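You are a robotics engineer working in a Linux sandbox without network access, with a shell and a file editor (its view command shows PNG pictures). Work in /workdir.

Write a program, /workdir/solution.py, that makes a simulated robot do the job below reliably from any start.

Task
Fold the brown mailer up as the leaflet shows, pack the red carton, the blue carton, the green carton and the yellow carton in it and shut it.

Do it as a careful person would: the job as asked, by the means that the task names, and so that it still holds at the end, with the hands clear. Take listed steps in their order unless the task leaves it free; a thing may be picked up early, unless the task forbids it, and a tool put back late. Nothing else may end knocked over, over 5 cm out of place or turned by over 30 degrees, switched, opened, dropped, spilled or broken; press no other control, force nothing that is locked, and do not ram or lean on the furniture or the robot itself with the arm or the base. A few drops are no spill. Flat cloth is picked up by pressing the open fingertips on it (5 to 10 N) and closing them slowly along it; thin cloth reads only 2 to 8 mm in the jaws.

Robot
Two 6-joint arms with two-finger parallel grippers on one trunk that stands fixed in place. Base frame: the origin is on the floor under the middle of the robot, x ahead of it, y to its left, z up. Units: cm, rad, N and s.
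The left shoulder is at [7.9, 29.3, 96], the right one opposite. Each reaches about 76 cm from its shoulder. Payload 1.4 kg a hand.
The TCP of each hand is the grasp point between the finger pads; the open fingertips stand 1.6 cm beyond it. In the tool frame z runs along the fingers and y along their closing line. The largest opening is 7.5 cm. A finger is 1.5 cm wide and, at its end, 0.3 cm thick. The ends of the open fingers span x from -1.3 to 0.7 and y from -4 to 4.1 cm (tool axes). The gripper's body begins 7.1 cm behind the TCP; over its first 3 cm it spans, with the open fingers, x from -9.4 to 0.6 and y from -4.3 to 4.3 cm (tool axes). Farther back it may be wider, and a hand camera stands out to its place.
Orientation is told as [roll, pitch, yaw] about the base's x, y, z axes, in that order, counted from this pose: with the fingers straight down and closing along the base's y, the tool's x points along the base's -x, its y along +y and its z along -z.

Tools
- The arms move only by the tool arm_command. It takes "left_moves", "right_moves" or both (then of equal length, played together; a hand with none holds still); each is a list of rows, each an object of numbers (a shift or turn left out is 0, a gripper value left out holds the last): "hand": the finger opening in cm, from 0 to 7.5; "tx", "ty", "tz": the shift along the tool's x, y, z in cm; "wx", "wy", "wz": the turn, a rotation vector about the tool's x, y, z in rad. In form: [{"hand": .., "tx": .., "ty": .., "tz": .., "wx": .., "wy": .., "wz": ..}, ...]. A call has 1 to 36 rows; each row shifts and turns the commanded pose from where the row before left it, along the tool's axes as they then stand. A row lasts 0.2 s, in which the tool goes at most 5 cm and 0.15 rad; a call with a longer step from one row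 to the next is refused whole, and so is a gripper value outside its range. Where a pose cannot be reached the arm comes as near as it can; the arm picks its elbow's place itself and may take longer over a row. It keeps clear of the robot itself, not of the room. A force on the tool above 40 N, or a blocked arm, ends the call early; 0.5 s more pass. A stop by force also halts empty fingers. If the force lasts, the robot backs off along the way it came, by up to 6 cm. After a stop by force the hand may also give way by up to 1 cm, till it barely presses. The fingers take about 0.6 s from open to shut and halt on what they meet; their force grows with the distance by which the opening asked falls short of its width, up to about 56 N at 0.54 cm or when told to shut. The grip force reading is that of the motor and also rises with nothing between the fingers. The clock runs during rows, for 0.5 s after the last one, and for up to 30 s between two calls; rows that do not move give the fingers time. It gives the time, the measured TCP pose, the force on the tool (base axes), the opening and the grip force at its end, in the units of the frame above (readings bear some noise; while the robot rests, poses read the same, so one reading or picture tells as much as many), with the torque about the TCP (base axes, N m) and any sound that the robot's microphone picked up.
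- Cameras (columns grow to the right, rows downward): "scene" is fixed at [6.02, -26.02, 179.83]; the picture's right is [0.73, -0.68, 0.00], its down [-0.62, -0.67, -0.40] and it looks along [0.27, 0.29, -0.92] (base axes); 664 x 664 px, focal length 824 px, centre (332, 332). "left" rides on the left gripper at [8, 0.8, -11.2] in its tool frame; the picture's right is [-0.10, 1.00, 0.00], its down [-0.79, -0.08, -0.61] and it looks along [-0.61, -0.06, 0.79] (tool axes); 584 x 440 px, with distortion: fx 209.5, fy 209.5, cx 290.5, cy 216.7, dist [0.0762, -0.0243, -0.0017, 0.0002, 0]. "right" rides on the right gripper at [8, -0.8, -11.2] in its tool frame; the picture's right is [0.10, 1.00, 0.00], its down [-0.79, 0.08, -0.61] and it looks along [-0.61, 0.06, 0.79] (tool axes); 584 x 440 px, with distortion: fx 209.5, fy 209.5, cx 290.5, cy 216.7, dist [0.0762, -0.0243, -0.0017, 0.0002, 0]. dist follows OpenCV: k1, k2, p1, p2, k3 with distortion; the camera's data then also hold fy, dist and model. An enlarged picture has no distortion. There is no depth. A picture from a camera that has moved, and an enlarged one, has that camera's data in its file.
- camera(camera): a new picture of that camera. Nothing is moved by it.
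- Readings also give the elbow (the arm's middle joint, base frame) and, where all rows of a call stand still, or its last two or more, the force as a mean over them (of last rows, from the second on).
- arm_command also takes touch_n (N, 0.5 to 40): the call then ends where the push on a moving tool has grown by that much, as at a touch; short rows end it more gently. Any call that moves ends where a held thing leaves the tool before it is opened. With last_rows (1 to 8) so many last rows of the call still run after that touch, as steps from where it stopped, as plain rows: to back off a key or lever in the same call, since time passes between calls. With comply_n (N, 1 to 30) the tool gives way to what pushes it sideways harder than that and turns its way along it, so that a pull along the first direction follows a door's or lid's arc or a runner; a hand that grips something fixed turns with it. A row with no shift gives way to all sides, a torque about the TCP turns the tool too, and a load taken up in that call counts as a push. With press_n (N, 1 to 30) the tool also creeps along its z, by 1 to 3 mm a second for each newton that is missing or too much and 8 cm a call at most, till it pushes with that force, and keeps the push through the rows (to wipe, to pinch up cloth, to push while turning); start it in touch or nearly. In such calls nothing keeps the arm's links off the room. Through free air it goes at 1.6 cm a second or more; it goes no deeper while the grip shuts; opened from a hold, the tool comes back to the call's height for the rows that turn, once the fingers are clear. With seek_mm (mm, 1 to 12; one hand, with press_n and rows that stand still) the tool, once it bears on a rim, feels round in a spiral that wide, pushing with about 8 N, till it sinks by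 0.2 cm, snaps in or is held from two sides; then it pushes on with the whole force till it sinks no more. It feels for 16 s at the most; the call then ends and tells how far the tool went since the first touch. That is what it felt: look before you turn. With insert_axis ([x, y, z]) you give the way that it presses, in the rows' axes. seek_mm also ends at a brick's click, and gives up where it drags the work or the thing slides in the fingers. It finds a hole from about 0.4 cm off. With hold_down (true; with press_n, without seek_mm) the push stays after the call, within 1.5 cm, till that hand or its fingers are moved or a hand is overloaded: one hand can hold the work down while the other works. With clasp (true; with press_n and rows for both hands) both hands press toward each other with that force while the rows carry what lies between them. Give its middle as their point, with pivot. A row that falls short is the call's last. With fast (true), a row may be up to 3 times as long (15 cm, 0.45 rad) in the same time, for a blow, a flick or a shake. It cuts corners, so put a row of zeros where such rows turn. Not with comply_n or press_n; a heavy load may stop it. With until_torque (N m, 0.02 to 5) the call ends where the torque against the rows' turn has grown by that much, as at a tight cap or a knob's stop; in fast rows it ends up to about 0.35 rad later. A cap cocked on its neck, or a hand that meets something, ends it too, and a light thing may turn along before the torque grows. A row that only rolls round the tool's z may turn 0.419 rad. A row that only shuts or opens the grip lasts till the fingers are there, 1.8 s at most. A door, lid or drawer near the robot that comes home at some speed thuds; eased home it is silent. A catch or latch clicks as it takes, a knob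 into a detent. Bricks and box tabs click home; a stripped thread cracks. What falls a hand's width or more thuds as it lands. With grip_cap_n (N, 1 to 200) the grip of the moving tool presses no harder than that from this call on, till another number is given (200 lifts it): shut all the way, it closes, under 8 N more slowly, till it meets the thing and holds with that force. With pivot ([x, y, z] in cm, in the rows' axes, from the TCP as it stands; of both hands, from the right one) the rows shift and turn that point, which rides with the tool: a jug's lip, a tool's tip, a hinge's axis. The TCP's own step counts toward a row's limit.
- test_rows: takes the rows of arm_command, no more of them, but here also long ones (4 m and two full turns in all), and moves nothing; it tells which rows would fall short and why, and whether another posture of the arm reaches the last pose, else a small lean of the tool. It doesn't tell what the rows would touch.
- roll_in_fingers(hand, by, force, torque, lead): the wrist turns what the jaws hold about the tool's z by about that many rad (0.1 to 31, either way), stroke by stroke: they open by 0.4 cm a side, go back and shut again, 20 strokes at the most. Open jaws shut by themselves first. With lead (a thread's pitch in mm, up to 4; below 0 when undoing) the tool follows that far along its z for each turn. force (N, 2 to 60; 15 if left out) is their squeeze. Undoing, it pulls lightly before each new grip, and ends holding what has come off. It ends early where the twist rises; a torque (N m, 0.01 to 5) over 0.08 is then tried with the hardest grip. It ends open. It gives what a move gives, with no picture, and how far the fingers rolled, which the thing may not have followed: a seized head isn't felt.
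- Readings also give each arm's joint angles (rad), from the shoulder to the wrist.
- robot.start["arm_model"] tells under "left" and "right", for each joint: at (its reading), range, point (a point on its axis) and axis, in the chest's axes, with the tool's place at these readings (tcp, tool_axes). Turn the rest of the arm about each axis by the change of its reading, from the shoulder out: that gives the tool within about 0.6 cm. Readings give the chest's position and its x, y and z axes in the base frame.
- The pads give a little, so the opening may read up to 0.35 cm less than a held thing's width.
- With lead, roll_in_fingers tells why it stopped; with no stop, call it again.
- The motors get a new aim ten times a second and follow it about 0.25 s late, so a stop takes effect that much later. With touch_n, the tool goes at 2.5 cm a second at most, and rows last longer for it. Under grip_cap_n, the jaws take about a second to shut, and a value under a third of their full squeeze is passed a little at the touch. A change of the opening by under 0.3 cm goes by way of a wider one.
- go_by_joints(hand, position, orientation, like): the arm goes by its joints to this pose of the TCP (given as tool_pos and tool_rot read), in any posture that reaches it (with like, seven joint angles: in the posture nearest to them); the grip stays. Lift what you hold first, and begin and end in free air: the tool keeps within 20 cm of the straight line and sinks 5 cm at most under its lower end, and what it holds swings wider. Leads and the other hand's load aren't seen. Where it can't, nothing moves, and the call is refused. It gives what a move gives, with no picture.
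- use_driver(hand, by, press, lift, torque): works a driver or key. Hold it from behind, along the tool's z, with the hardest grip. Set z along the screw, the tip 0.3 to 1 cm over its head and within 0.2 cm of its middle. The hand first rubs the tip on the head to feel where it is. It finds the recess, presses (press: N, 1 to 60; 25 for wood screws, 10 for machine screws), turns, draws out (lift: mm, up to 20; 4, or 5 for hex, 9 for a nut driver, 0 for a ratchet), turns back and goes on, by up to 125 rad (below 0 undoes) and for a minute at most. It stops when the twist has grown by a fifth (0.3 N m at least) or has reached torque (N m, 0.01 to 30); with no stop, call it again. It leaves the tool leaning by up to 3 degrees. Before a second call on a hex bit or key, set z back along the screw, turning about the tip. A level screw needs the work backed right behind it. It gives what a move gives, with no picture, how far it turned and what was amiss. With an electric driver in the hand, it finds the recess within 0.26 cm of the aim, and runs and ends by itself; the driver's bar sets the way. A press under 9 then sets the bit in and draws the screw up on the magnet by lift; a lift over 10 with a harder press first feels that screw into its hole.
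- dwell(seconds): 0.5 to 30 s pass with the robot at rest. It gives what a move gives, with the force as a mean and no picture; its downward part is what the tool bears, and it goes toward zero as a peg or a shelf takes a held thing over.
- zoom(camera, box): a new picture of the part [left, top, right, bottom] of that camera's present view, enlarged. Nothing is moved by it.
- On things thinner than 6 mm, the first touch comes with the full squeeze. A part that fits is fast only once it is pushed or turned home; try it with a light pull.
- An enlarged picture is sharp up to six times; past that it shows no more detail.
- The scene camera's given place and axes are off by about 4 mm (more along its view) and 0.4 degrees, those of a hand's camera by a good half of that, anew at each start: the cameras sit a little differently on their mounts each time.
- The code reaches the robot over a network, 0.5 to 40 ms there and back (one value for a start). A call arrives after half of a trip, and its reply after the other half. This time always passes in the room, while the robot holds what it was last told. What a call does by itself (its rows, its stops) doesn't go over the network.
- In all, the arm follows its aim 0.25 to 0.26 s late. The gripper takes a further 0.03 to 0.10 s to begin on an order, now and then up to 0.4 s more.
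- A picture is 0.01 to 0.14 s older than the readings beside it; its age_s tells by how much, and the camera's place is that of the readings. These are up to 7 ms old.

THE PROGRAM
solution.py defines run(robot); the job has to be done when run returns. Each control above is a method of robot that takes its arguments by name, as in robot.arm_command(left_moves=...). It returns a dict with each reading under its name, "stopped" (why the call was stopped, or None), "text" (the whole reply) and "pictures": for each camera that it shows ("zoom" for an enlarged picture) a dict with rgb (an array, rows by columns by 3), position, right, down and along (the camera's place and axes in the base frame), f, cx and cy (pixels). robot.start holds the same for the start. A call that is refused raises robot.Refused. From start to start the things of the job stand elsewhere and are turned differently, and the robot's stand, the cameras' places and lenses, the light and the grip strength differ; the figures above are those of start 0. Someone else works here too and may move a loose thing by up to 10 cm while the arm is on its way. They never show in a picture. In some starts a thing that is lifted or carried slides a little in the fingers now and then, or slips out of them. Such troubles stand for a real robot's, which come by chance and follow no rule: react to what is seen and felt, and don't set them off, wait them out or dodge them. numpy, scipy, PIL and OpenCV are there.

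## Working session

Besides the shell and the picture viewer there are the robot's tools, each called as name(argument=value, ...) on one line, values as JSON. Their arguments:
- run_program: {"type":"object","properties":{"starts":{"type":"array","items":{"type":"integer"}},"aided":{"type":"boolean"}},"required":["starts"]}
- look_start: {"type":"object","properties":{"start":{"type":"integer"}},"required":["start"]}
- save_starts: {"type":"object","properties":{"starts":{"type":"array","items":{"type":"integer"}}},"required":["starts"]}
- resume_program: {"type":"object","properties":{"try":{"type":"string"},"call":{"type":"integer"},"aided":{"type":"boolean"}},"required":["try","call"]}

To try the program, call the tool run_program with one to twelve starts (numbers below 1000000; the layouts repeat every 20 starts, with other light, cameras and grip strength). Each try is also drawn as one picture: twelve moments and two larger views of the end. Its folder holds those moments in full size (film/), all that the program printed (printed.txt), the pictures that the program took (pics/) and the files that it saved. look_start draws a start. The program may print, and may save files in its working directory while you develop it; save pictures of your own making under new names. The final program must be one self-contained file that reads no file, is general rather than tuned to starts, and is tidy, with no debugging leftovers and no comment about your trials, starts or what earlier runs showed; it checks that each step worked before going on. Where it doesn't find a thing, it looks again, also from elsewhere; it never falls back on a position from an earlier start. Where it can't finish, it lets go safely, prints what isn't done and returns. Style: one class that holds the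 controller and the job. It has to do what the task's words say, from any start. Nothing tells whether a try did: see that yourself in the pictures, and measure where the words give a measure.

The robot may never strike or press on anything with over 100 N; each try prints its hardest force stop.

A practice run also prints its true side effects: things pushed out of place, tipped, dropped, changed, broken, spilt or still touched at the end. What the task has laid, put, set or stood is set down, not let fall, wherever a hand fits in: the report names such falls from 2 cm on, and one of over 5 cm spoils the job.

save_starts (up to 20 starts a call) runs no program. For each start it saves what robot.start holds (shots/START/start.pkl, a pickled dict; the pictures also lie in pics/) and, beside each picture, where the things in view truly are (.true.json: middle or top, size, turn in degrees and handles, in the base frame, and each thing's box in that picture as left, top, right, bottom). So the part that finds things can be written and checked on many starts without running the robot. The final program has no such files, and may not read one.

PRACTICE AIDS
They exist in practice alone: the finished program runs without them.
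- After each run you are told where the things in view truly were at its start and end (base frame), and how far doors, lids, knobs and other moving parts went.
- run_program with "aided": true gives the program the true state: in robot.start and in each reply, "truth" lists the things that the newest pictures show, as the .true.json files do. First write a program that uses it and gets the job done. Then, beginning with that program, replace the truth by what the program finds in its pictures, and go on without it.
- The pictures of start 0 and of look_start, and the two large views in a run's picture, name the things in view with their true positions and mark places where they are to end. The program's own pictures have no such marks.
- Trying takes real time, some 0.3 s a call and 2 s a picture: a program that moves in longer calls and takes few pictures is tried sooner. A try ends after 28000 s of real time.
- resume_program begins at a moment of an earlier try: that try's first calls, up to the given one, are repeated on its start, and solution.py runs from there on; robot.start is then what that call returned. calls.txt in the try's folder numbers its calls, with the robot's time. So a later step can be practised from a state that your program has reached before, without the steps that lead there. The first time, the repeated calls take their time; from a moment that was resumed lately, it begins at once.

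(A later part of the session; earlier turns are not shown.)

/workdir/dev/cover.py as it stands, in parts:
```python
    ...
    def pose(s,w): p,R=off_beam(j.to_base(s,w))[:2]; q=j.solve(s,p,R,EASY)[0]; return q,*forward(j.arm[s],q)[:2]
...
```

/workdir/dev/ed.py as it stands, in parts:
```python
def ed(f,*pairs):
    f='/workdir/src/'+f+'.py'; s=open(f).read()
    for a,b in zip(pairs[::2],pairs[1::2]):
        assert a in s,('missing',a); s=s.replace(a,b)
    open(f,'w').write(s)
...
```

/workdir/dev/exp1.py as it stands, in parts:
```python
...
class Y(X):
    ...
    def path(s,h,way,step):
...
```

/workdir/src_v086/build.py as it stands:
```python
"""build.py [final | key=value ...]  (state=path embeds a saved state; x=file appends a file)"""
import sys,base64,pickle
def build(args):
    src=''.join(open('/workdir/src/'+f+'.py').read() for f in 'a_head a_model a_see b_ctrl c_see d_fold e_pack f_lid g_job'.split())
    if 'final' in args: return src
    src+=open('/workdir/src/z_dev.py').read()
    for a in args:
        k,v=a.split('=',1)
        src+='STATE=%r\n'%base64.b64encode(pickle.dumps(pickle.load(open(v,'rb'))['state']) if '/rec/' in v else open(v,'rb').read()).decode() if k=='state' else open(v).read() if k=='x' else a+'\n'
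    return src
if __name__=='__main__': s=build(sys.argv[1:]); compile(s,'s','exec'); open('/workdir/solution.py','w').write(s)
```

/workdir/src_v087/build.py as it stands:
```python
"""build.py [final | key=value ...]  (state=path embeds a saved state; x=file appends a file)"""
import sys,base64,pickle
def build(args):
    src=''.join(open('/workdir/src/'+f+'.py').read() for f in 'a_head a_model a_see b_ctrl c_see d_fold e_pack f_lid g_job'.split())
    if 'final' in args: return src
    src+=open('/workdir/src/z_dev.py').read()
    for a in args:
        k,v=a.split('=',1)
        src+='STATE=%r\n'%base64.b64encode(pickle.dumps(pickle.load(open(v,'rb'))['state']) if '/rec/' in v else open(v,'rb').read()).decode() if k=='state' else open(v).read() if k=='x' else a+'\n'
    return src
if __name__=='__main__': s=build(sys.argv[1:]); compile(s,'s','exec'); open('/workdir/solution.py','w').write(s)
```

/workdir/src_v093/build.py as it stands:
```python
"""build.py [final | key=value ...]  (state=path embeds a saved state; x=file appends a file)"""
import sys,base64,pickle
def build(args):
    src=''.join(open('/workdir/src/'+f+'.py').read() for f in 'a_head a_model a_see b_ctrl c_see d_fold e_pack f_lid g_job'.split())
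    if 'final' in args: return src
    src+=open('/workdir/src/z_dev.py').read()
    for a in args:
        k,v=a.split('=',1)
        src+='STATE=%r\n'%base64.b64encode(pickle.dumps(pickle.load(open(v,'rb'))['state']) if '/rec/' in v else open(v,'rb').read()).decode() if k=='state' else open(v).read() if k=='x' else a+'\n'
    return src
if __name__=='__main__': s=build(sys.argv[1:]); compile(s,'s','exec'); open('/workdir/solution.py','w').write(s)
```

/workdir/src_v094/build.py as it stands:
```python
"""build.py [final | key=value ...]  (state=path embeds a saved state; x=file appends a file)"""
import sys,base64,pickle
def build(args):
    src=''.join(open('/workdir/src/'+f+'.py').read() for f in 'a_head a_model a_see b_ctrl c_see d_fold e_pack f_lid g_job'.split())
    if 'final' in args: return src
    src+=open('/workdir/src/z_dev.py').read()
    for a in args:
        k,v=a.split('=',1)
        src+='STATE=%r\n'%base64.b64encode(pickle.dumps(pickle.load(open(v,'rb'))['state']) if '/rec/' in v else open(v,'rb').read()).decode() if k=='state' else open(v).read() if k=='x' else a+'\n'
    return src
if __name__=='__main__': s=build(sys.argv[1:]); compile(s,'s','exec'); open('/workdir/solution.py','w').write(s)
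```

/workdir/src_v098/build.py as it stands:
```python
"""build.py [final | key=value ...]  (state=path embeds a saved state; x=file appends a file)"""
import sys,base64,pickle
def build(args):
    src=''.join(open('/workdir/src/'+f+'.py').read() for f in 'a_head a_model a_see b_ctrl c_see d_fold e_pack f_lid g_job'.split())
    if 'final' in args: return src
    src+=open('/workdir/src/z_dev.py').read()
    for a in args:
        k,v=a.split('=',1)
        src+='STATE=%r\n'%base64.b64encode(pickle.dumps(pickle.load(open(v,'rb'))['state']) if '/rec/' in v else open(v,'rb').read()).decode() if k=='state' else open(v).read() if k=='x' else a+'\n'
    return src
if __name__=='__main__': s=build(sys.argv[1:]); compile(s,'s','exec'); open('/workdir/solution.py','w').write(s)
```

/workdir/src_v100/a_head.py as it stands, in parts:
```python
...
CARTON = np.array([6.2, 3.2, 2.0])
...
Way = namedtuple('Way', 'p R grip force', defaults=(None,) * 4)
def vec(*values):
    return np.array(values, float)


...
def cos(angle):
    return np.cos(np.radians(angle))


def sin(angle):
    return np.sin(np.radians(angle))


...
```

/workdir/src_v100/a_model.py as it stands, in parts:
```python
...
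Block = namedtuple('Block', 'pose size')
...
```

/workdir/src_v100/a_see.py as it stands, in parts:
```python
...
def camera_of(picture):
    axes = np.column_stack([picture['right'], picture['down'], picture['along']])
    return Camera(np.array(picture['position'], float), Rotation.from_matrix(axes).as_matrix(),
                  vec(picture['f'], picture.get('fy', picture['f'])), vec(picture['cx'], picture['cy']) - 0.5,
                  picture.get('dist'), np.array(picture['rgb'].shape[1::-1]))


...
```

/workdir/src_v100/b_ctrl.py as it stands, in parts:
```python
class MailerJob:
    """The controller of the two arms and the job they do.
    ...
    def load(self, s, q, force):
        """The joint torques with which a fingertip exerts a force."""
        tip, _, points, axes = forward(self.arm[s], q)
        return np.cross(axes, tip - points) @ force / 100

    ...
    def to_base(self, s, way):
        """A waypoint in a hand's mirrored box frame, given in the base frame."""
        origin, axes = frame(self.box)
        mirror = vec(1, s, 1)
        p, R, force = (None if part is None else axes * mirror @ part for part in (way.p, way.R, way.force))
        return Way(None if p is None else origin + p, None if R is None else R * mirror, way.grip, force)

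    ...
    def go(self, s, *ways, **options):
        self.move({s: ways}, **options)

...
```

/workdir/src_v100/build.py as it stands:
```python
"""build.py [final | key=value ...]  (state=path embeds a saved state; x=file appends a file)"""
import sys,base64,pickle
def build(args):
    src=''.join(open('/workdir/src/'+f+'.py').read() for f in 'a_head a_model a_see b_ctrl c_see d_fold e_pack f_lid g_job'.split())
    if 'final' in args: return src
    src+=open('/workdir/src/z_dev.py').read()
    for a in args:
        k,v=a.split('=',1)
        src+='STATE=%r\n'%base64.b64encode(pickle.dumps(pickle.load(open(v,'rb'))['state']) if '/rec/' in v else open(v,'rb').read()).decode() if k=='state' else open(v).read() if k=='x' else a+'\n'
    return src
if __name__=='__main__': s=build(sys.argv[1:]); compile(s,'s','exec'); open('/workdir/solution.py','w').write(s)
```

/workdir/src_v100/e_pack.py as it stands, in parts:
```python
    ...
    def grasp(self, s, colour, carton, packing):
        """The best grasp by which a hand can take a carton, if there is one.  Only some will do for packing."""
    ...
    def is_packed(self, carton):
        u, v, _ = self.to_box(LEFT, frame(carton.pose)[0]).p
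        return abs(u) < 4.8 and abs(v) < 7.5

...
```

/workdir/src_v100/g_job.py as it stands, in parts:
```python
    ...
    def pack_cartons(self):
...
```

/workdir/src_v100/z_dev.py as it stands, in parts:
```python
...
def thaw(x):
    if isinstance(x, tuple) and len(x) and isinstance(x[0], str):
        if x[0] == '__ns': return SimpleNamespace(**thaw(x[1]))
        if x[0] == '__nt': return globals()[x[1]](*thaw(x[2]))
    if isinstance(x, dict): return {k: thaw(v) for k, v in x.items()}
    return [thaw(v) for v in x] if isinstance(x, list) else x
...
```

View /tmp/m.png

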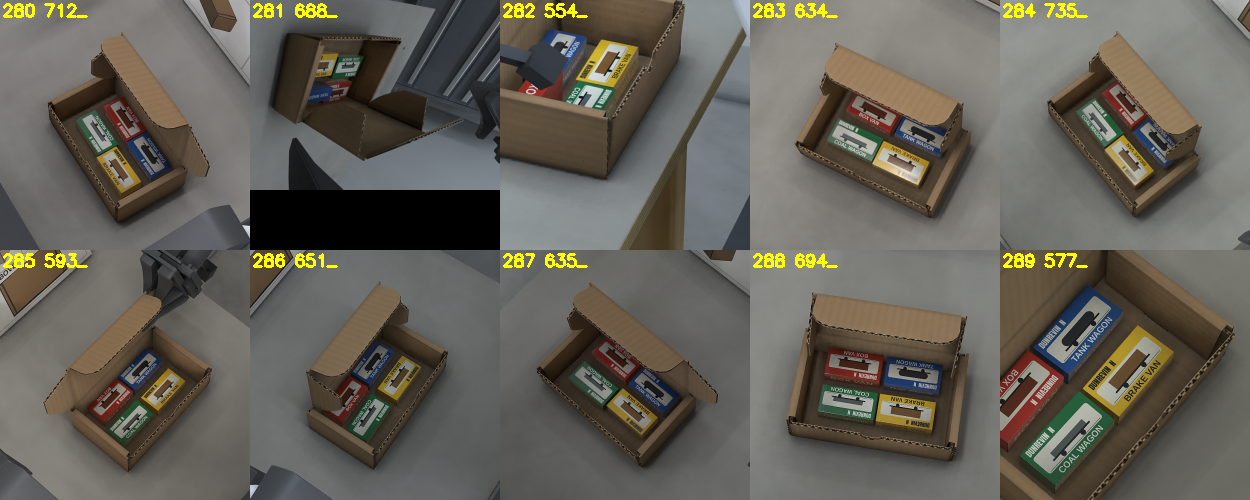

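```bash
cd /workdir && cat /tmp/mm.py; ls runs/100_start281/pics/*.png | sed 's/.*\///; s/.png//' | awk -F_ '$1>480 && $1<640' | tr '\n' ' '; echo; ls runs/100_start282/pics/*.png | sed 's/.*\///; s/.png//' | awk -F_ '$1>440 && $1<590' | tr '\n' ' '; python3 /tmp/mm.py runs/100_start281 520 610 160
```

```text
import sys,glob,os,cv2,numpy as np
d,a,b=sys.argv[1],int(sys.argv[2]),int(sys.argv[3]); size=int(sys.argv[4]) if len(sys.argv)>4 else 300
F=sorted([(int(os.path.basename(f).split('_')[0]),f) for f in glob.glob(d+'/pics/*.png')]); F=[x for x in F if a<=x[0]<=b]
T=[]
for n,f in F:
    im=cv2.imread(f); k=size/max(im.shape[:2]); im=cv2.resize(im,None,fx=k,fy=k,interpolation=cv2.INTER_AREA); t=np.zeros((size,size,3),'u1'); t[:im.shape[0],:im.shape[1]]=im[:size,:size]; cv2.putText(t,str(n),(3,16),0,.6,(0,255,255),2); T.append(t)
c=1500//size; T+=[T[0]*0]*(-len(T)%c); cv2.imwrite('/tmp/m.png',np.vstack([np.hstack(T[i:i+c]) for i in range(0,len(T),c)])); print(len(F))
481_zoom 482_zoom 483_zoom 484_zoom 487_zoom 491_zoom 492_zoom 503_zoom 504_zoom 505_zoom 506_zoom 509_zoom 518_zoom 519_zoom 520_zoom 521_zoom 524_zoom 529_zoom 530_zoom 540_zoom 541_zoom 542_zoom 543_zoom 546_zoom 556_zoom 557_zoom 558_zoom 559_zoom 560_zoom 561_zoom 562_zoom 563_zoom 566_zoom 570_zoom 571_zoom 581_zoom 582_zoom 583_zoom 584_zoom 587_zoom 591_zoom 592_zoom 602_zoom 603_zoom 604_zoom 605_zoom 611_zoom 612_zoom 625_zoom 626_zoom 631_zoom 632_zoom 633_zoom 639_zoom 
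445_zoom 455_zoom 456_zoom 457_zoom 458_zoom 461_zoom 465_zoom 466_zoom 477_zoom 478_zoom 479_zoom 480_zoom 481_zoom 482_zoom 483_zoom 484_zoom 485_zoom 486_zoom 489_zoom 493_zoom 494_zoom 505_zoom 506_zoom 507_zoom 508_zoom 511_zoom 515_zoom 516_zoom 525_zoom 526_zoom 527_zoom 528_zoom 529_zoom 530_zoom 531_zoom 532_zoom 533_zoom 536_zoom 541_zoom 542_zoom 551_zoom 552_zoom 553_zoom 554_zoom 560_zoom 561_zoom 575_zoom 576_zoom 581_zoom 582_zoom 583_zoom 589_zoom 32
```

View /tmp/m.png

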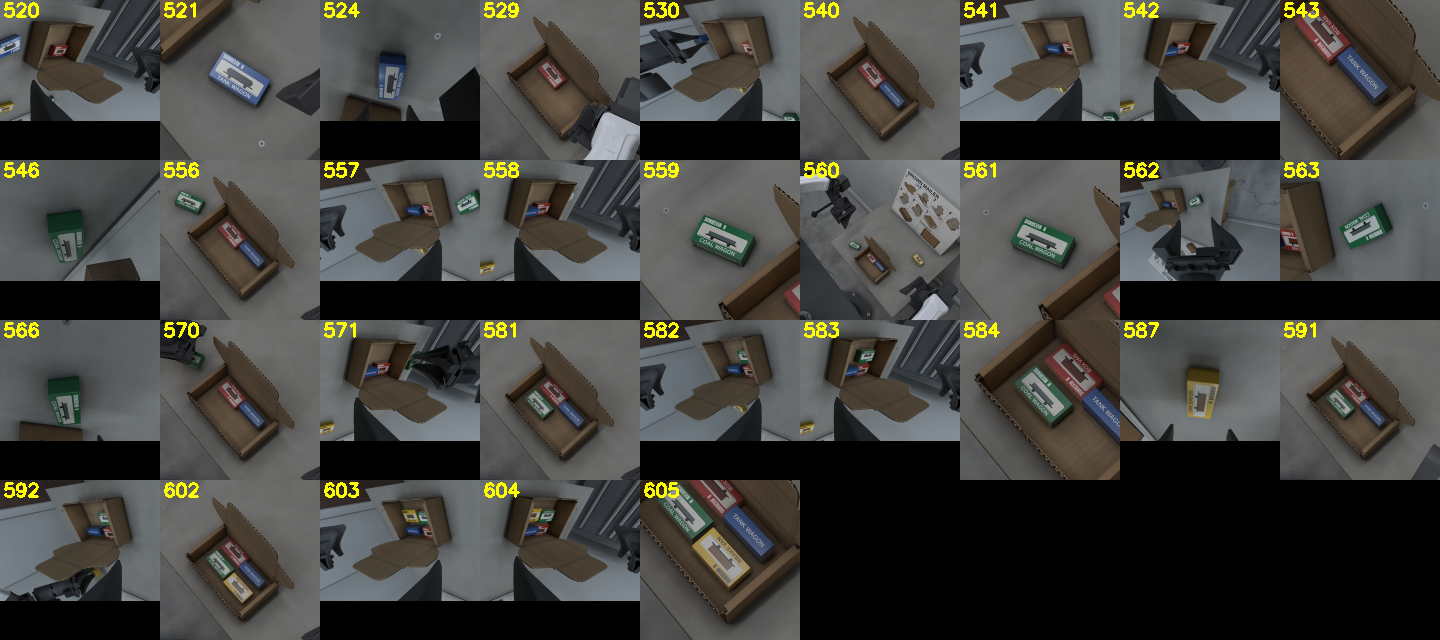

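```bash
cd /workdir && f(){ awk -v a=$2 -v b=$3 '{d=$2-p;p=$2} $1>=a&&$1<=b{printf "%s:%.1f%s ",$1,d,substr($4,1,1)} END{print ""}' runs/100_start$1/calls.txt; }; f 281 492 503; f 281 530 540; f 281 571 581; f 281 592 602; f 282 466 477; f 282 494 505; f 282 516 525; f 282 542 551; python3 - <<'E'
import cv2,numpy as np
T=[]
for d,n in ((281,530),(281,541),(281,543),(282,466),(282,477),(282,480),(282,484),(282,485)):
    im=cv2.imread(f'/workdir/runs/100_start{d}/pics/{n}_zoom.png'); k=330/max(im.shape[:2]); im=cv2.resize(im,None,fx=k,fy=k,interpolation=cv2.INTER_AREA); t=np.zeros((330,330,3),'u1'); t[:im.shape[0],:im.shape[1]]=cv2.convertScaleAbs(im[:330,:330],alpha=1.4); cv2.putText(t,f'{d} {n}',(3,16),0,.6,(0,255,255),2); T.append(t)
cv2.imwrite('/tmp/m.png',np.vstack([np.hstack(T[:4]),np.hstack(T[4:])]))
E
```

```text
492:0.7z 493:3.4a 494:1.4a 495:0.0z 496:1.5a 497:2.5a 498:1.1a 499:4.3a 500:1.7a 501:2.6a 502:1.6a 503:2.5a 
530:0.1z 531:0.0z 532:0.8z 533:3.5a 534:1.3a 535:0.0z 536:1.5a 537:2.5a 538:1.2a 539:0.0z 540:0.0z 
571:0.1z 572:0.0z 573:1.8a 574:1.3a 575:2.2a 576:3.3a 577:0.1z 578:0.0z 579:0.1z 580:4.4a 581:1.2a 
592:1.3a 593:1.2a 594:6.2a 595:2.2a 596:1.1a 597:3.8a 598:0.0z 599:0.1z 600:2.0a 601:1.4a 602:1.1a 
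466:0.0z 467:0.1z 468:5.6a 469:1.3a 470:0.8a 471:1.9a 472:1.4a 473:0.7a 474:1.1a 475:4.1a 476:0.0z 477:0.1z 
494:1.4a 495:0.7a 496:1.9a 497:1.1a 498:0.7a 499:1.1a 500:4.2a 501:0.0z 502:0.0z 503:0.0z 504:0.7z 505:3.4a 
516:0.8a 517:1.2a 518:0.7a 519:1.0a 520:5.5a 521:1.6a 522:1.1a 523:4.3a 524:0.0z 525:0.1z 
542:1.3a 543:1.2a 544:1.3a 545:0.8a 546:1.0a 547:6.1a 548:2.1a 549:1.1a 550:3.7a 551:0.1z 
```

View /tmp/m.png

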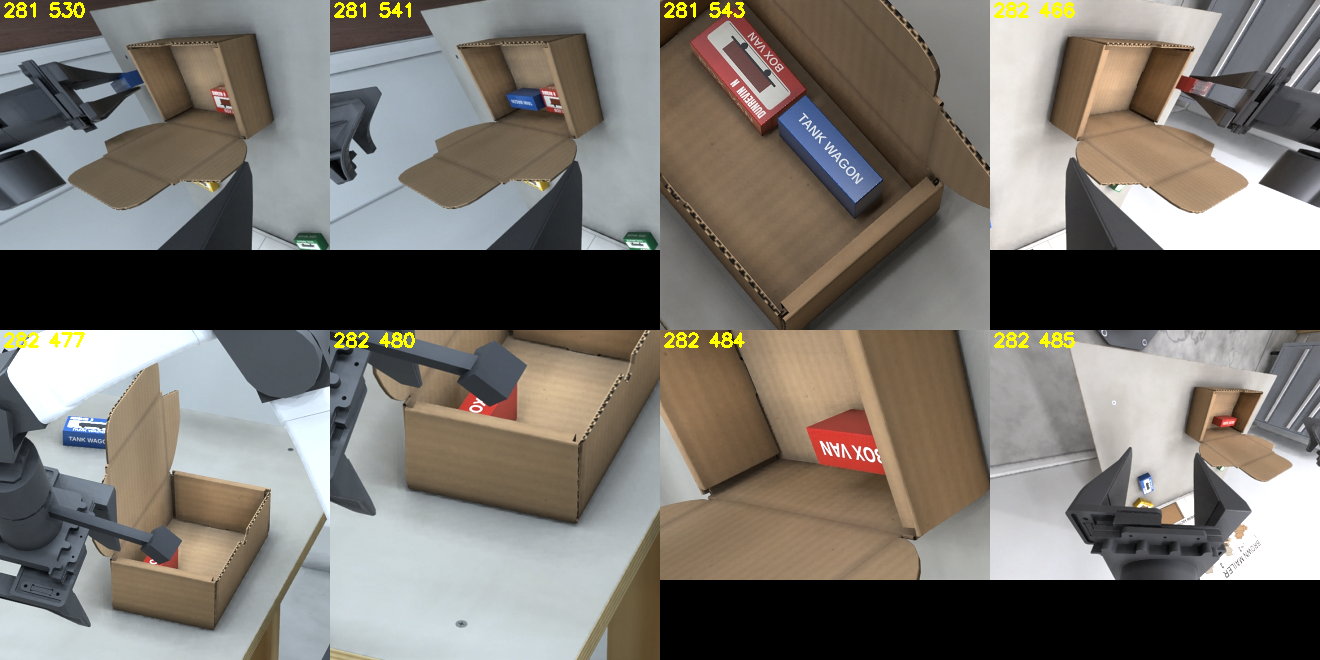

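```bash
cd /workdir && python3 - <<'E'
import cv2,numpy as np
T=[]
for d,n,x,y in ((281,530,.36,.33),(281,592,.36,.33),(282,466,.62,.35),(282,516,.62,.35)):
    im=cv2.imread(f'/workdir/runs/100_start{d}/pics/{n}_zoom.png'); H,W=im.shape[:2]; r=W//7
    if n in (592,516): t=cv2.resize(im,(360,360))
    else: t=cv2.resize(im[int(y*H)-r:int(y*H)+r,int(x*W)-r:int(x*W)+r],(360,360),interpolation=cv2.INTER_CUBIC)
    t=cv2.convertScaleAbs(t,alpha=1.5); cv2.putText(t,f'{d} {n}',(3,16),0,.6,(0,255,255),2); T.append(t)
cv2.imwrite('/tmp/m.png',np.hstack(T))
E
f(){ awk -v a=$2 -v b=$3 '{d=$2-p;p=$2} $1>=a&&$1<=b{printf "%s:%.1f%s ",$1,d,substr($4,1,1)} END{print ""}' runs/100_start$1/calls.txt; }; f 281 500 530; f 282 448 477
```

```text
500:1.7a 501:2.6a 502:1.6a 503:2.5a 504:0.1z 505:0.0z 506:0.1z 507:1.0z 508:0.1z 509:0.2z 510:0.1z 511:0.1z 512:3.0a 513:1.3a 514:0.1z 515:1.4a 516:2.7a 517:1.2a 518:0.0z 519:0.1z 520:4.2a 521:1.3a 522:0.8a 523:0.7a 524:2.0a 525:1.1a 526:0.8a 527:1.1a 528:4.2a 529:0.0z 530:0.1z 
448:1.6a 449:0.7a 450:0.7a 451:1.9a 452:2.6a 453:0.7a 454:1.1a 455:4.1a 456:0.0z 457:0.1z 458:0.0z 459:0.7z 460:2.1a 461:1.3a 462:0.0z 463:1.4a 464:2.7a 465:1.1a 466:0.0z 467:0.1z 468:5.6a 469:1.3a 470:0.8a 471:1.9a 472:1.4a 473:0.7a 474:1.1a 475:4.1a 476:0.0z 477:0.1z 
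```

View /tmp/m.png

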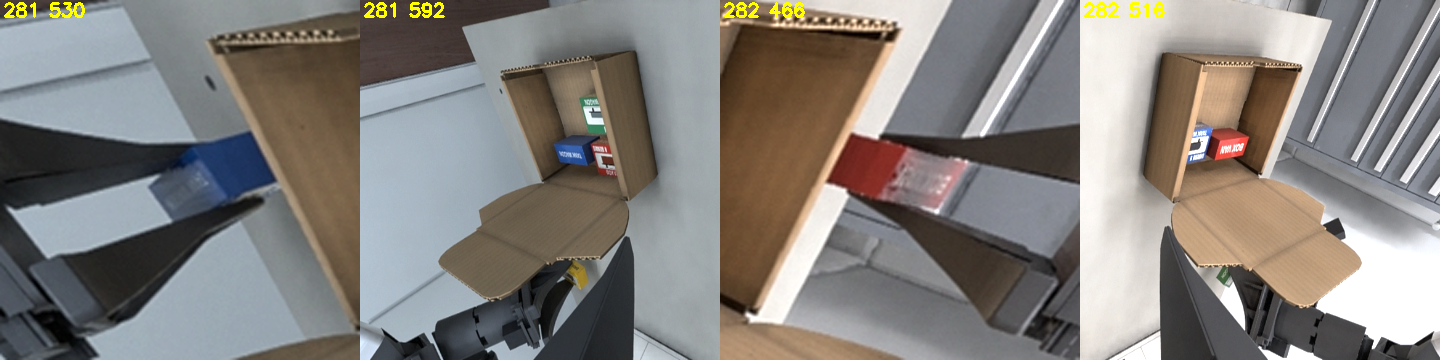

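```bash
cd /workdir && python3 - <<'E'
import cv2,numpy as np,json
T=[]
for d,n in ((281,509),(281,519),(281,521),(281,524),(282,445),(282,456),(282,458),(282,461)):
    f=f'/workdir/runs/100_start{d}/pics/{n}_zoom.'; im=cv2.imread(f+'png'); j=json.load(open(f+'json')); print(d,n,np.round(j['position'],1),np.round(j['along'],2),np.round(j['right'],2))
    k=300/max(im.shape[:2]); im=cv2.resize(im,None,fx=k,fy=k,interpolation=cv2.INTER_AREA); t=np.zeros((300,300,3),'u1'); t[:im.shape[0],:im.shape[1]]=cv2.convertScaleAbs(im[:300,:300],alpha=1.4); cv2.putText(t,f'{d} {n}',(3,16),0,.6,(0,255,255),2); T.append(t)
cv2.imwrite('/tmp/m.png',np.vstack([np.hstack(T[:4]),np.hstack(T[4:])]))
E
sed -n '/def see_carton/,/def calibrate\|def survey/p' src/c_see.py | head -120
```

```text
281 509 [ 42.2 -13.2  86.7] [ 0.87  0.32 -0.37] [-0.34  0.94 -0.01]
281 519 [28.5 33.2 98.9] [ 0.64 -0.43 -0.64] [ 0.07  0.86 -0.51]
281 521 [ 21.3 -23.1 177.7] [ 0.26  0.31 -0.92] [ 0.76 -0.65  0.  ]
281 524 [ 41.  -25.   88.6] [-0.29  0.81 -0.51] [-0.94 -0.34 -0.02]
282 445 [51.8  6.5 83.9] [ 0.96  0.25 -0.16] [-0.24  0.97  0.05]
282 456 [29.4 31.8 97.9] [ 0.62 -0.46 -0.64] [ 0.15  0.87 -0.48]
282 458 [-24.  177.4 202.1] [ 0.31 -0.81 -0.51] [-0.93 -0.36  0.  ]
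282 461 [40.1 27.5 89. ] [-0.2  -0.82 -0.54] [ 0.96 -0.27  0.05]
    def see_carton(self, eye, colour, guess):
        """Takes a close look at where a carton should be.  Gives the misfit and the block that is seen."""
        if guess is None:
            return np.inf, None
        view = self.view(eye, corners(frame(guess.pose)[0] + Z, vec(6, 6, 2)))
        return fit_carton(view, colour, self.carton_area())
```

View /tmp/m.png

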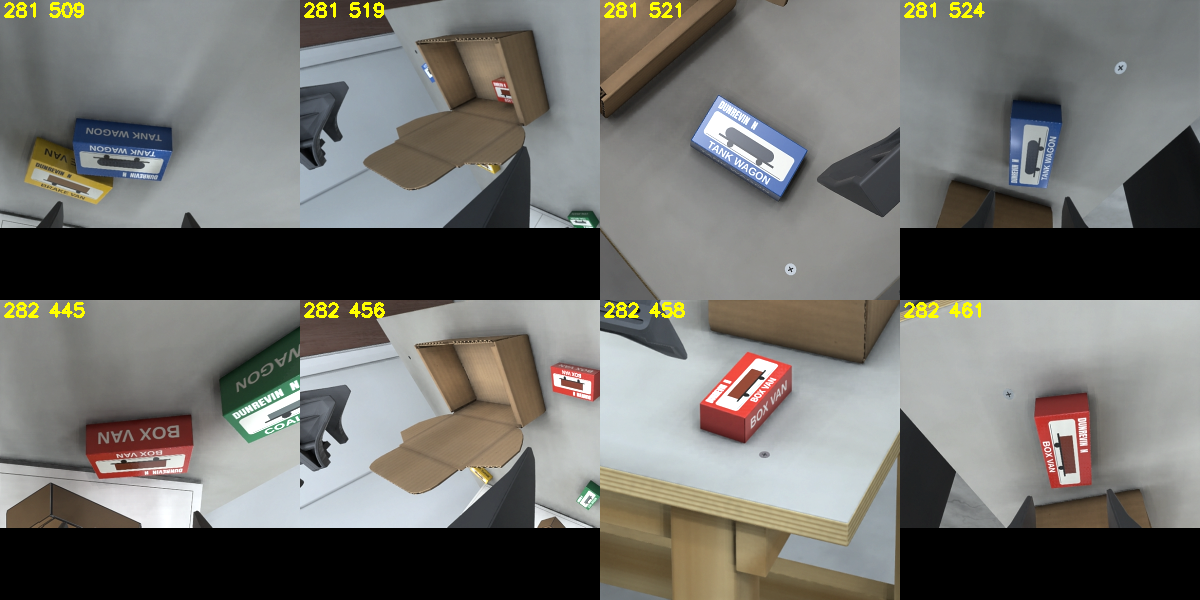

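```bash
cd /workdir && cat > dev/narrow.py <<'E'
from rec import *
from multiprocessing import Pool
class P(MailerJob):
    def pick(s,h,c,g):
        y=s.to_base(h,g).R[:,1]; a=s.cartons[c].pose[2]; along=abs(y[0]*cos(a)+y[1]*sin(a))>.7
        s.out.append('%s%s%.1f'%(c[0],s.act,g.grip-(6.2 if along else 3.2))); return Way(g.p+3*Z,g.R,3.1)
    def bring(s,*a): pass
    def put_down(s,*a): pass
    def look(s,*a): pass
    def settle(s,*a,**k): pass
    def free_hands(s): pass
    def find_cartons(s,*a): pass
    def hold_front(s,h,place):
        for c,b in s.cartons.items():
            if s.is_packed(b): s.cartons[c]=b._replace(pose=b.pose+place-s.box)
        s.box=place; s.out.append('SLIDE')
    def handle_carton(s,c,action):
        s.act=action.__name__[0].upper(); return MailerJob.handle_carton(s,c,action)
def one(f):
    j=P.__new__(P); j.__dict__.update(thaw(pickle.load(open(f,'rb')))); j.out=[]; j.slots={}; j.close_up={}
    j.cartons={c:Block(vec(*t['centre'][:2],t['yaw']),CARTON) for c,t in j.T['cartons'].items()}
    try: j.pack_cartons()
    except Exception as e: j.out.append('ERR '+repr(e))
    return f.split('/')[-2],j.out
F={}
for f in sorted(glob.glob('/workdir/runs/0[6-9]*/state_6.pkl')): F[int(f.split('start')[1].split('/')[0])%20]=f
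with Pool(6) as p:
    for n,o in p.map(one,[F[k] for k in sorted(F)]): print(n,*o)
E
cd dev && OMP_NUM_THREADS=1 timeout 500 python3 narrow.py
```

```text
092_start160 rF2.6 rP1.2 SLIDE bF1.3 bP2.6 gP2.6 yP2.6
086_start161 rF2.6 rP2.6 bF1.2 bP2.6 gF2.6 gP2.6 yP2.6
086_start162 rF1.3 rP2.6 bP2.6 gP2.6 yP2.6
092_start243 rP2.6 bP2.6 gP2.6 yF1.2 yP1.2
085_start144 rP2.6 bF1.3 bP2.6 gP2.6 yP2.6
086_start165 rP2.6 bP2.6 gP2.6 yP2.6
086_start166 rP2.6 bP2.6 gP1.2 yP2.6
086_start167 rP2.6 bP2.6 gP2.6 yP2.6
086_start168 rP2.6 bF2.6 bP2.6 gF2.6 gP2.6 yF1.3 yP2.6
085_start149 rP2.6 bF1.3 bP2.6 gP2.6 yP2.6
092_start250 rP2.6 bF1.3 bP2.6 gP2.6 yP2.6
092_start91 rP2.6 bP2.6 gP2.6 yP2.6
086_start172 rP2.6 bF1.3 bP1.2 gF1.3 gP2.6 yF1.3 yP2.6
092_start173 SLIDE rF1.2 rP1.2 bP2.6 gF1.3 gP2.6 yP2.6
086_start174 rF1.3 rP2.6 bP2.6 gF2.6 gP2.6 yP2.6
079_start55 rP2.6 bP1.2 gP2.6 yF1.3 yP2.6
085_start116 rF2.6 rP2.6 bP2.6 gP2.6 yP2.6
085_start157 rF1.2 rP2.6 bP2.6 gP2.6 yP2.6
092_start138 rF1.3 rP2.6 bP2.6 gP2.6 yP2.6
085_start99 rF1.3 rP2.6 bP2.6 gP2.6 yP2.6
```

```bash
cd /workdir && python3 - <<'E'
import sys; sys.path.insert(0,'dev')
from ed import ed
ed('e_pack','''            for grip in (min(across + 2.6, 7.5), across + 1.2):
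                way = Way(middle + abs(sin(roll)) * Z, R, grip)''','''            for spare in (2.6, 1.9) if packing else (2.6, 1.9, 1.2):
                way = Way(middle + abs(sin(roll)) * Z, R, min(across + spare, 7.5))''')
ed('e_pack','''        self.go(s, Way(grasp.p + 2.5 * Z), grasp, step=1.3)
''','''        self.settle(s, Way(grasp.p + 2.2 * Z), step=1.3)
        self.go(s, grasp, step=1.1)
''')
E
cd dev && OMP_NUM_THREADS=1 timeout 500 python3 narrow.py; grep -h " pick . @" ../runs/092_*/log.txt | awk '{split(substr($5,2),a,","); split(substr($6,2),e,","); w=substr($8,2); if (a[3]<1.3 && w>4.2 && (w<5.9||w>7)) {n++; x=e[1]<0?-e[1]:e[1]; s+=x; if(x>=.45)b++}} END{print n, s/n, b}'; cd ..; python3 src/build.py TRUTH=False GUARD=False FIRST=6 LAST=7 state=runs/092_start138/state_6.pkl
```

```text
092_start160 rF2.6 rP1.9 SLIDE bF1.3 bP2.6 gP2.6 yP2.6
086_start161 rF2.6 rP2.6 bF1.2 bP2.6 gF2.6 gP2.6 yP2.6
086_start162 rF1.3 rP2.6 bP2.6 gP2.6 yP2.6
092_start243 rP2.6 bP2.6 gP2.6 yF1.2 yP1.9
085_start144 rP2.6 bF1.3 bP2.6 gP2.6 yP2.6
086_start165 rP2.6 bP2.6 gP2.6 yP2.6
086_start166 rP2.6 bP2.6 gP1.9 yP2.6
086_start167 rP2.6 bP2.6 gP2.6 yP2.6
086_start168 rP2.6 bF2.6 bP2.6 gF2.6 gP2.6 yF1.3 yP2.6
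085_start149 rP2.6 bF1.3 bP2.6 gP2.6 yP2.6
092_start250 rP2.6 bF1.3 bP2.6 gP2.6 yP2.6
092_start91 rP2.6 bP2.6 gP2.6 yP2.6
086_start172 rP2.6 bF1.3 bP1.9 gF1.3 gP2.6 yF1.3 yP2.6
092_start173 SLIDE rF1.9 rP1.9 bP2.6 gF1.3 gP2.6 yP2.6
086_start174 rF1.3 rP2.6 bP2.6 gF2.6 gP2.6 yP2.6
079_start55 rP2.6 bP1.9 gP2.6 yF1.3 yP2.6
085_start116 rF2.6 rP2.6 bP2.6 gP2.6 yP2.6
085_start157 rF1.2 rP2.6 bP2.6 gP2.6 yP2.6
092_start138 rF1.3 rP2.6 bP2.6 gP2.6 yP2.6
085_start99 rF1.3 rP2.6 bP2.6 gP2.6 yP2.6
42 0.211905 3
```

resume_program(try="092_start138", call=357, aided=true)

```text
start 138: the program ran to its end; ended at 735 s after 151 calls; force stops 0; side effects: none; picture: runs/101_start138/film.png
truly, at the start (base frame, cm): brown mailer middle [33.4, -9.3, 74.1], turned -99.0 degrees; red carton middle [45.1, 9.4, 75.0], turned -80.0 degrees; brown mailer inside top [33.8, -9.4, 74.3], turned -99.0 degrees; blue carton middle [41.1, -29.3, 75.0], turned 29.0 degrees; green carton middle [53.5, 6.1, 75.0], turned 137.0 degrees; yellow carton middle [51.9, -29.0, 75.0], turned -134.0 degrees; brown mailer right inner wall middle [30.7, -26.8, 74.1], turned to -0.0 degrees (shut 90.0, open 0.0); brown mailer right wall top middle [31.1, -23.8, 74.1], turned to -0.0 degrees (shut 90.0, open 0.0); brown mailer right outer wall middle [31.6, -20.8, 74.1], turned to -0.0 degrees (shut 90.0, open 0.0); brown mailer right back ear middle [39.4, -21.1, 74.1], turned to 0.0 degrees (shut 90.0, open 0.0); brown mailer right front ear middle [24.1, -18.7, 74.1], turned to -0.0 degrees (shut 90.0, open 0.0); brown mailer right lid wing middle [47.4, -21.4, 74.1], turned to 0.0 degrees (shut 90.0, open 0.0); brown mailer back wall middle [41.3, -10.6, 74.1], turned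 to -0.0 degrees (shut 90.0, open 0.0); brown mailer front wall middle [25.7, -8.1, 74.1], turned to 0.0 degrees (shut 90.0, open 0.0); brown mailer lid middle [48.9, -11.8, 74.1], turned to -0.0 degrees (shut 90.0, open 0.0); brown mailer tuck flap middle [56.2, -12.9, 74.1], turned to -0.0 degrees (shut 90.0, open 0.0)
truly, at the end (base frame, cm): brown mailer middle [36.0, -8.4, 74.1], turned -90.0 degrees; red carton middle [39.4, -5.2, 75.3], turned -90.0 degrees; brown mailer inside top [36.4, -8.4, 74.3], turned -90.0 degrees; blue carton middle [39.3, -12.2, 75.3], turned 90.0 degrees; green carton middle [34.9, -5.2, 75.3], turned 90.0 degrees; yellow carton middle [34.8, -11.8, 75.3], turned -91.0 degrees; brown mailer right lid wing middle [41.8, -18.1, 84.7], turned to 0.3 degrees (shut 90.0, open 0.0); brown mailer left lid wing middle [41.9, 1.3, 84.7], turned to 0.3 degrees (shut 90.0, open 0.0); brown mailer right wall top middle [35.9, -16.9, 79.7], turned to 80.1 degrees (shut 90.0, open 0.0); brown mailer left wall top middle [36.0, 0.2, 79.7], turned to 80.5 degrees (shut 90.0, open 0.0); brown mailer right outer wall middle [35.9, -17.2, 76.9], turned to 89.5 degrees (shut 90.0, open 0.0); brown mailer left outer wall middle [36.0, 0.5, 76.9], turned to 89.5 degrees (shut 90.0, open 0.0); brown mailer right back ear middle [39.0, -16.9, 76.9], turned to 89.4 degrees (shut 90.0, open 0.0); brown mailer right inner wall middle [35.9, -16.5, 77.1], turned to 99.1 degrees (shut 90.0, open 0.0); brown mailer left inner wall middle [36.0, -0.2, 77.1], turned to 98.6 degrees (shut 90.0, open 0.0); brown mailer left back ear middle [39.1, 0.1, 76.9], turned to 89.4 degrees (shut 90.0, open 0.0)
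truly, parts that move: brown mailer right inner wall turns from 90 (shut) to 0 (open) degrees: -0 at the start, -0 to 99.1 on the way, 99.1 at the end; brown mailer right wall top turns from 90 (shut) to 0 (open) degrees: -0 at the start, -0 to 80.1 on the way, 80.1 at the end; brown mailer right outer wall turns from 90 (shut) to 0 (open) degrees: -0 at the start, -0 to 89.5 on the way, 89.5 at the end; brown mailer right back ear turns from 90 (shut) to 0 (open) degrees: 0 at the start, 0 to 89.4 on the way, 89.4 at the end; brown mailer right front ear turns from 90 (shut) to 0 (open) degrees: -0 at the start, -0 to 89.4 on the way, 89.4 at the end; brown mailer right lid wing turns from 90 (shut) to 0 (open) degrees: 0 at the start, 0 to 0.3 on the way, 0.3 at the end; brown mailer back wall turns from 90 (shut) to 0 (open) degrees: -0 at the start, -0 to 86.6 on the way, 86.6 at the end; brown mailer front wall turns from 90 (shut) to 0 (open) degrees: 0 at the start, 0 to 88.1 on the way, 86.9 at the end
```

```bash
cd /workdir && cp solution_v100.txt solution.py; grep " pick \|  see [lr]" runs/101_start138/log.txt | cut -c1-64; grep -h " pick . @" runs/092_*/log.txt | awk '{split(substr($5,2),a,","); split(substr($6,2),e,","); w=substr($8,2); if (a[3]<1.3 && w>4.2 && (w<5.9||w>7)) printf "%s ", e[1]}'
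```

```text
  see left 0.01 red -0.2,-0.1,-0.2 
  see left 0.30 green 0.8,-0.6,-1.4 
  see left 0.18 green 0.0,-0.0,0.4 
  see left 0.22 green -0.1,-0.2,-0.2 
  see left 0.13 green -0.1,-0.2,1.0 
400 597 pick l @12.0,17.1,5.8 e-0.4,0.1,0.1 F-5,2,-0 w7.52  box 
  see left 0.02 red -0.1,0.1,0.0 
402 598 pick l @12.1,17.3,3.0 e-0.3,0.1,0.1 F0,0,3 w7.52  box 36
403 599 pick l @12.1,17.3,3.0 e-0.2,0.1,-0.1 F-5,3,2 w7.52  box 
404 600 pick l @12.1,17.3,3.0 e0.1,-0.0,-0.1 F-4,3,2 w7.52  box 
405 601 pick l @12.1,17.3,0.8 e0.2,-0.1,0.0 F-0,0,2 w7.52  box 3
406 603 pick l @12.1,17.3,0.8 e0.2,-0.2,-0.1 F-3,1,0 w6.07  box 
407 605 pick l @12.1,17.3,3.8 e0.2,-0.2,-0.2 F-0,-0,-2 w6.07  bo
419 620 pick l @0.3,15.6,5.8 e-0.3,0.2,0.0 F-0,-0,1 w5.75  box 3
  see left 0.02 red -0.1,0.2,0.1 
421 622 pick l @0.2,15.8,3.0 e-0.4,0.3,-0.0 F-1,-0,2 w5.75  box 
422 622 pick l @0.2,15.8,3.0 e0.1,0.1,0.0 F-0,1,1 w5.75  box 36.
423 624 pick l @0.2,15.8,0.8 e0.1,-0.1,0.1 F0,-0,2 w5.75  box 36
424 627 pick l @0.2,15.8,0.8 e0.4,-0.2,0.1 F-1,0,1 w3.10  box 36
425 628 pick l @0.2,15.8,3.8 e0.5,-0.4,0.1 F1,1,-3 w3.10  box 36
442 650 pick r @6.3,22.6,5.8 e-0.2,-0.2,-0.2 F2,0,0 w5.75  box 3
  see right 0.02 blue -0.0,0.0,-0.6 
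444 651 pick r @6.4,22.6,3.0 e-0.5,-0.2,0.1 F-0,1,2 w5.75  box 3
445 652 pick r @6.4,22.6,3.0 e0.1,-0.0,0.1 F-0,0,1 w5.75  box 36
446 653 pick r @6.4,22.6,0.8 e0.4,0.0,0.1 F-1,0,3 w5.75  box 36.
447 656 pick r @6.4,22.6,0.8 e0.4,0.1,-0.1 F-1,0,2 w3.07  box 36
448 657 pick r @6.4,22.6,3.8 e0.6,0.1,0.0 F-1,-1,-3 w3.07  box 3
465 681 pick l @16.8,14.3,5.8 e0.1,0.0,0.1 F0,1,0 w5.79  box 36.
  see left 0.04 green -0.1,0.0,0.5 
467 682 pick l @17.1,14.5,3.0 e-0.2,0.2,0.0 F-2,-0,2 w5.79  box 
468 683 pick l @17.1,14.5,3.0 e-0.1,0.0,-0.0 F2,-1,0 w5.79  box 
469 684 pick l @17.1,14.5,0.8 e-0.1,-0.1,0.2 F-1,1,1 w5.79  box 
470 687 pick l @17.1,14.5,0.8 e0.1,-0.3,0.1 F1,0,2 w3.11  box 36
471 688 pick l @17.1,14.5,3.8 e0.3,-0.1,0.1 F0,0,-2 w3.10  box 3
487 710 pick r @14.8,21.2,5.8 e0.2,-0.2,0.2 F-1,0,0 w5.82  box 3
  see right 0.03 yellow -0.1,0.1,-0.0 
489 711 pick r @14.9,21.1,3.0 e-0.1,-0.2,-0.1 F-5,-0,1 w5.82  bo
490 712 pick r @14.9,21.1,3.0 e0.1,-0.1,-0.1 F-3,1,1 w5.82  box 
491 713 pick r @14.9,21.1,3.0 e-0.0,-0.1,-0.3 F3,1,-0 w5.82  box
492 714 pick r @14.9,21.1,0.8 e-0.2,-0.0,0.0 F-1,0,2 w5.82  box 
493 717 pick r @14.9,21.1,0.8 e0.2,0.1,-0.1 F2,1,1 w3.14  box 36
494 718 pick r @14.9,21.1,3.8 e-0.0,0.1,-0.3 F1,1,-2 w3.14  box 
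-0.3 -0.3 -0.4 -0.4 -0.2 -0.2 -0.0 -0.2 -0.1 0.1 -0.4 -0.5 -0.5 -0.2 -0.2 -0.2 -0.2 -0.1 -0.2 -0.3 -0.2 -0.1 -0.2 -0.3 -0.2 -0.0 -0.1 -0.4 -0.2 -0.1 -0.2 -0.0 -0.3 -0.1 0.1 -0.2 0.5 -0.1 -0.2 -0.2 -0.0 0.2 
```

```bash
cd /workdir && python3 - <<'E'
import sys; sys.path.insert(0,'dev')
from ed import ed
ed('e_pack','''        self.settle(s, Way(grasp.p + 2.2 * Z), step=1.3)
        self.go(s, grasp, step=1.1)
''','''        trim = self.settle(s, Way(grasp.p + 2.2 * Z), step=1.3)
        self.go(s, grasp._replace(force=trim / 2), step=1.1)
''')
ed('e_pack','''self.go(s, Way(lifted.p), step=1.2, carrying=True)''','''self.go(s, Way(lifted.p, force=0 * Z), step=1.2, carrying=True)''')
E
python3 src/build.py final && cp solution.py solution_v102.txt && rm -rf src_v102 && cp -r src src_v102; diff solution.py solution_v100.txt; python3 -c "import solution"
```

```text
1504,1505c1504,1505
<             for spare in (2.6, 1.9) if packing else (2.6, 1.9, 1.2):
<                 way = Way(middle + abs(sin(roll)) * Z, R, min(across + spare, 7.5))
---
>             for grip in (min(across + 2.6, 7.5), across + 1.2):
>                 way = Way(middle + abs(sin(roll)) * Z, R, grip)
1525,1526c1525
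<         trim = self.settle(s, Way(grasp.p + 2.2 * Z), step=1.3)
<         self.go(s, grasp._replace(force=trim / 2), step=1.1)
---
>         self.go(s, Way(grasp.p + 2.5 * Z), grasp, step=1.3)
1532c1531
<         self.go(s, Way(lifted.p, force=0 * Z), step=1.2, carrying=True)
---
>         self.go(s, Way(lifted.p), step=1.2, carrying=True)
```

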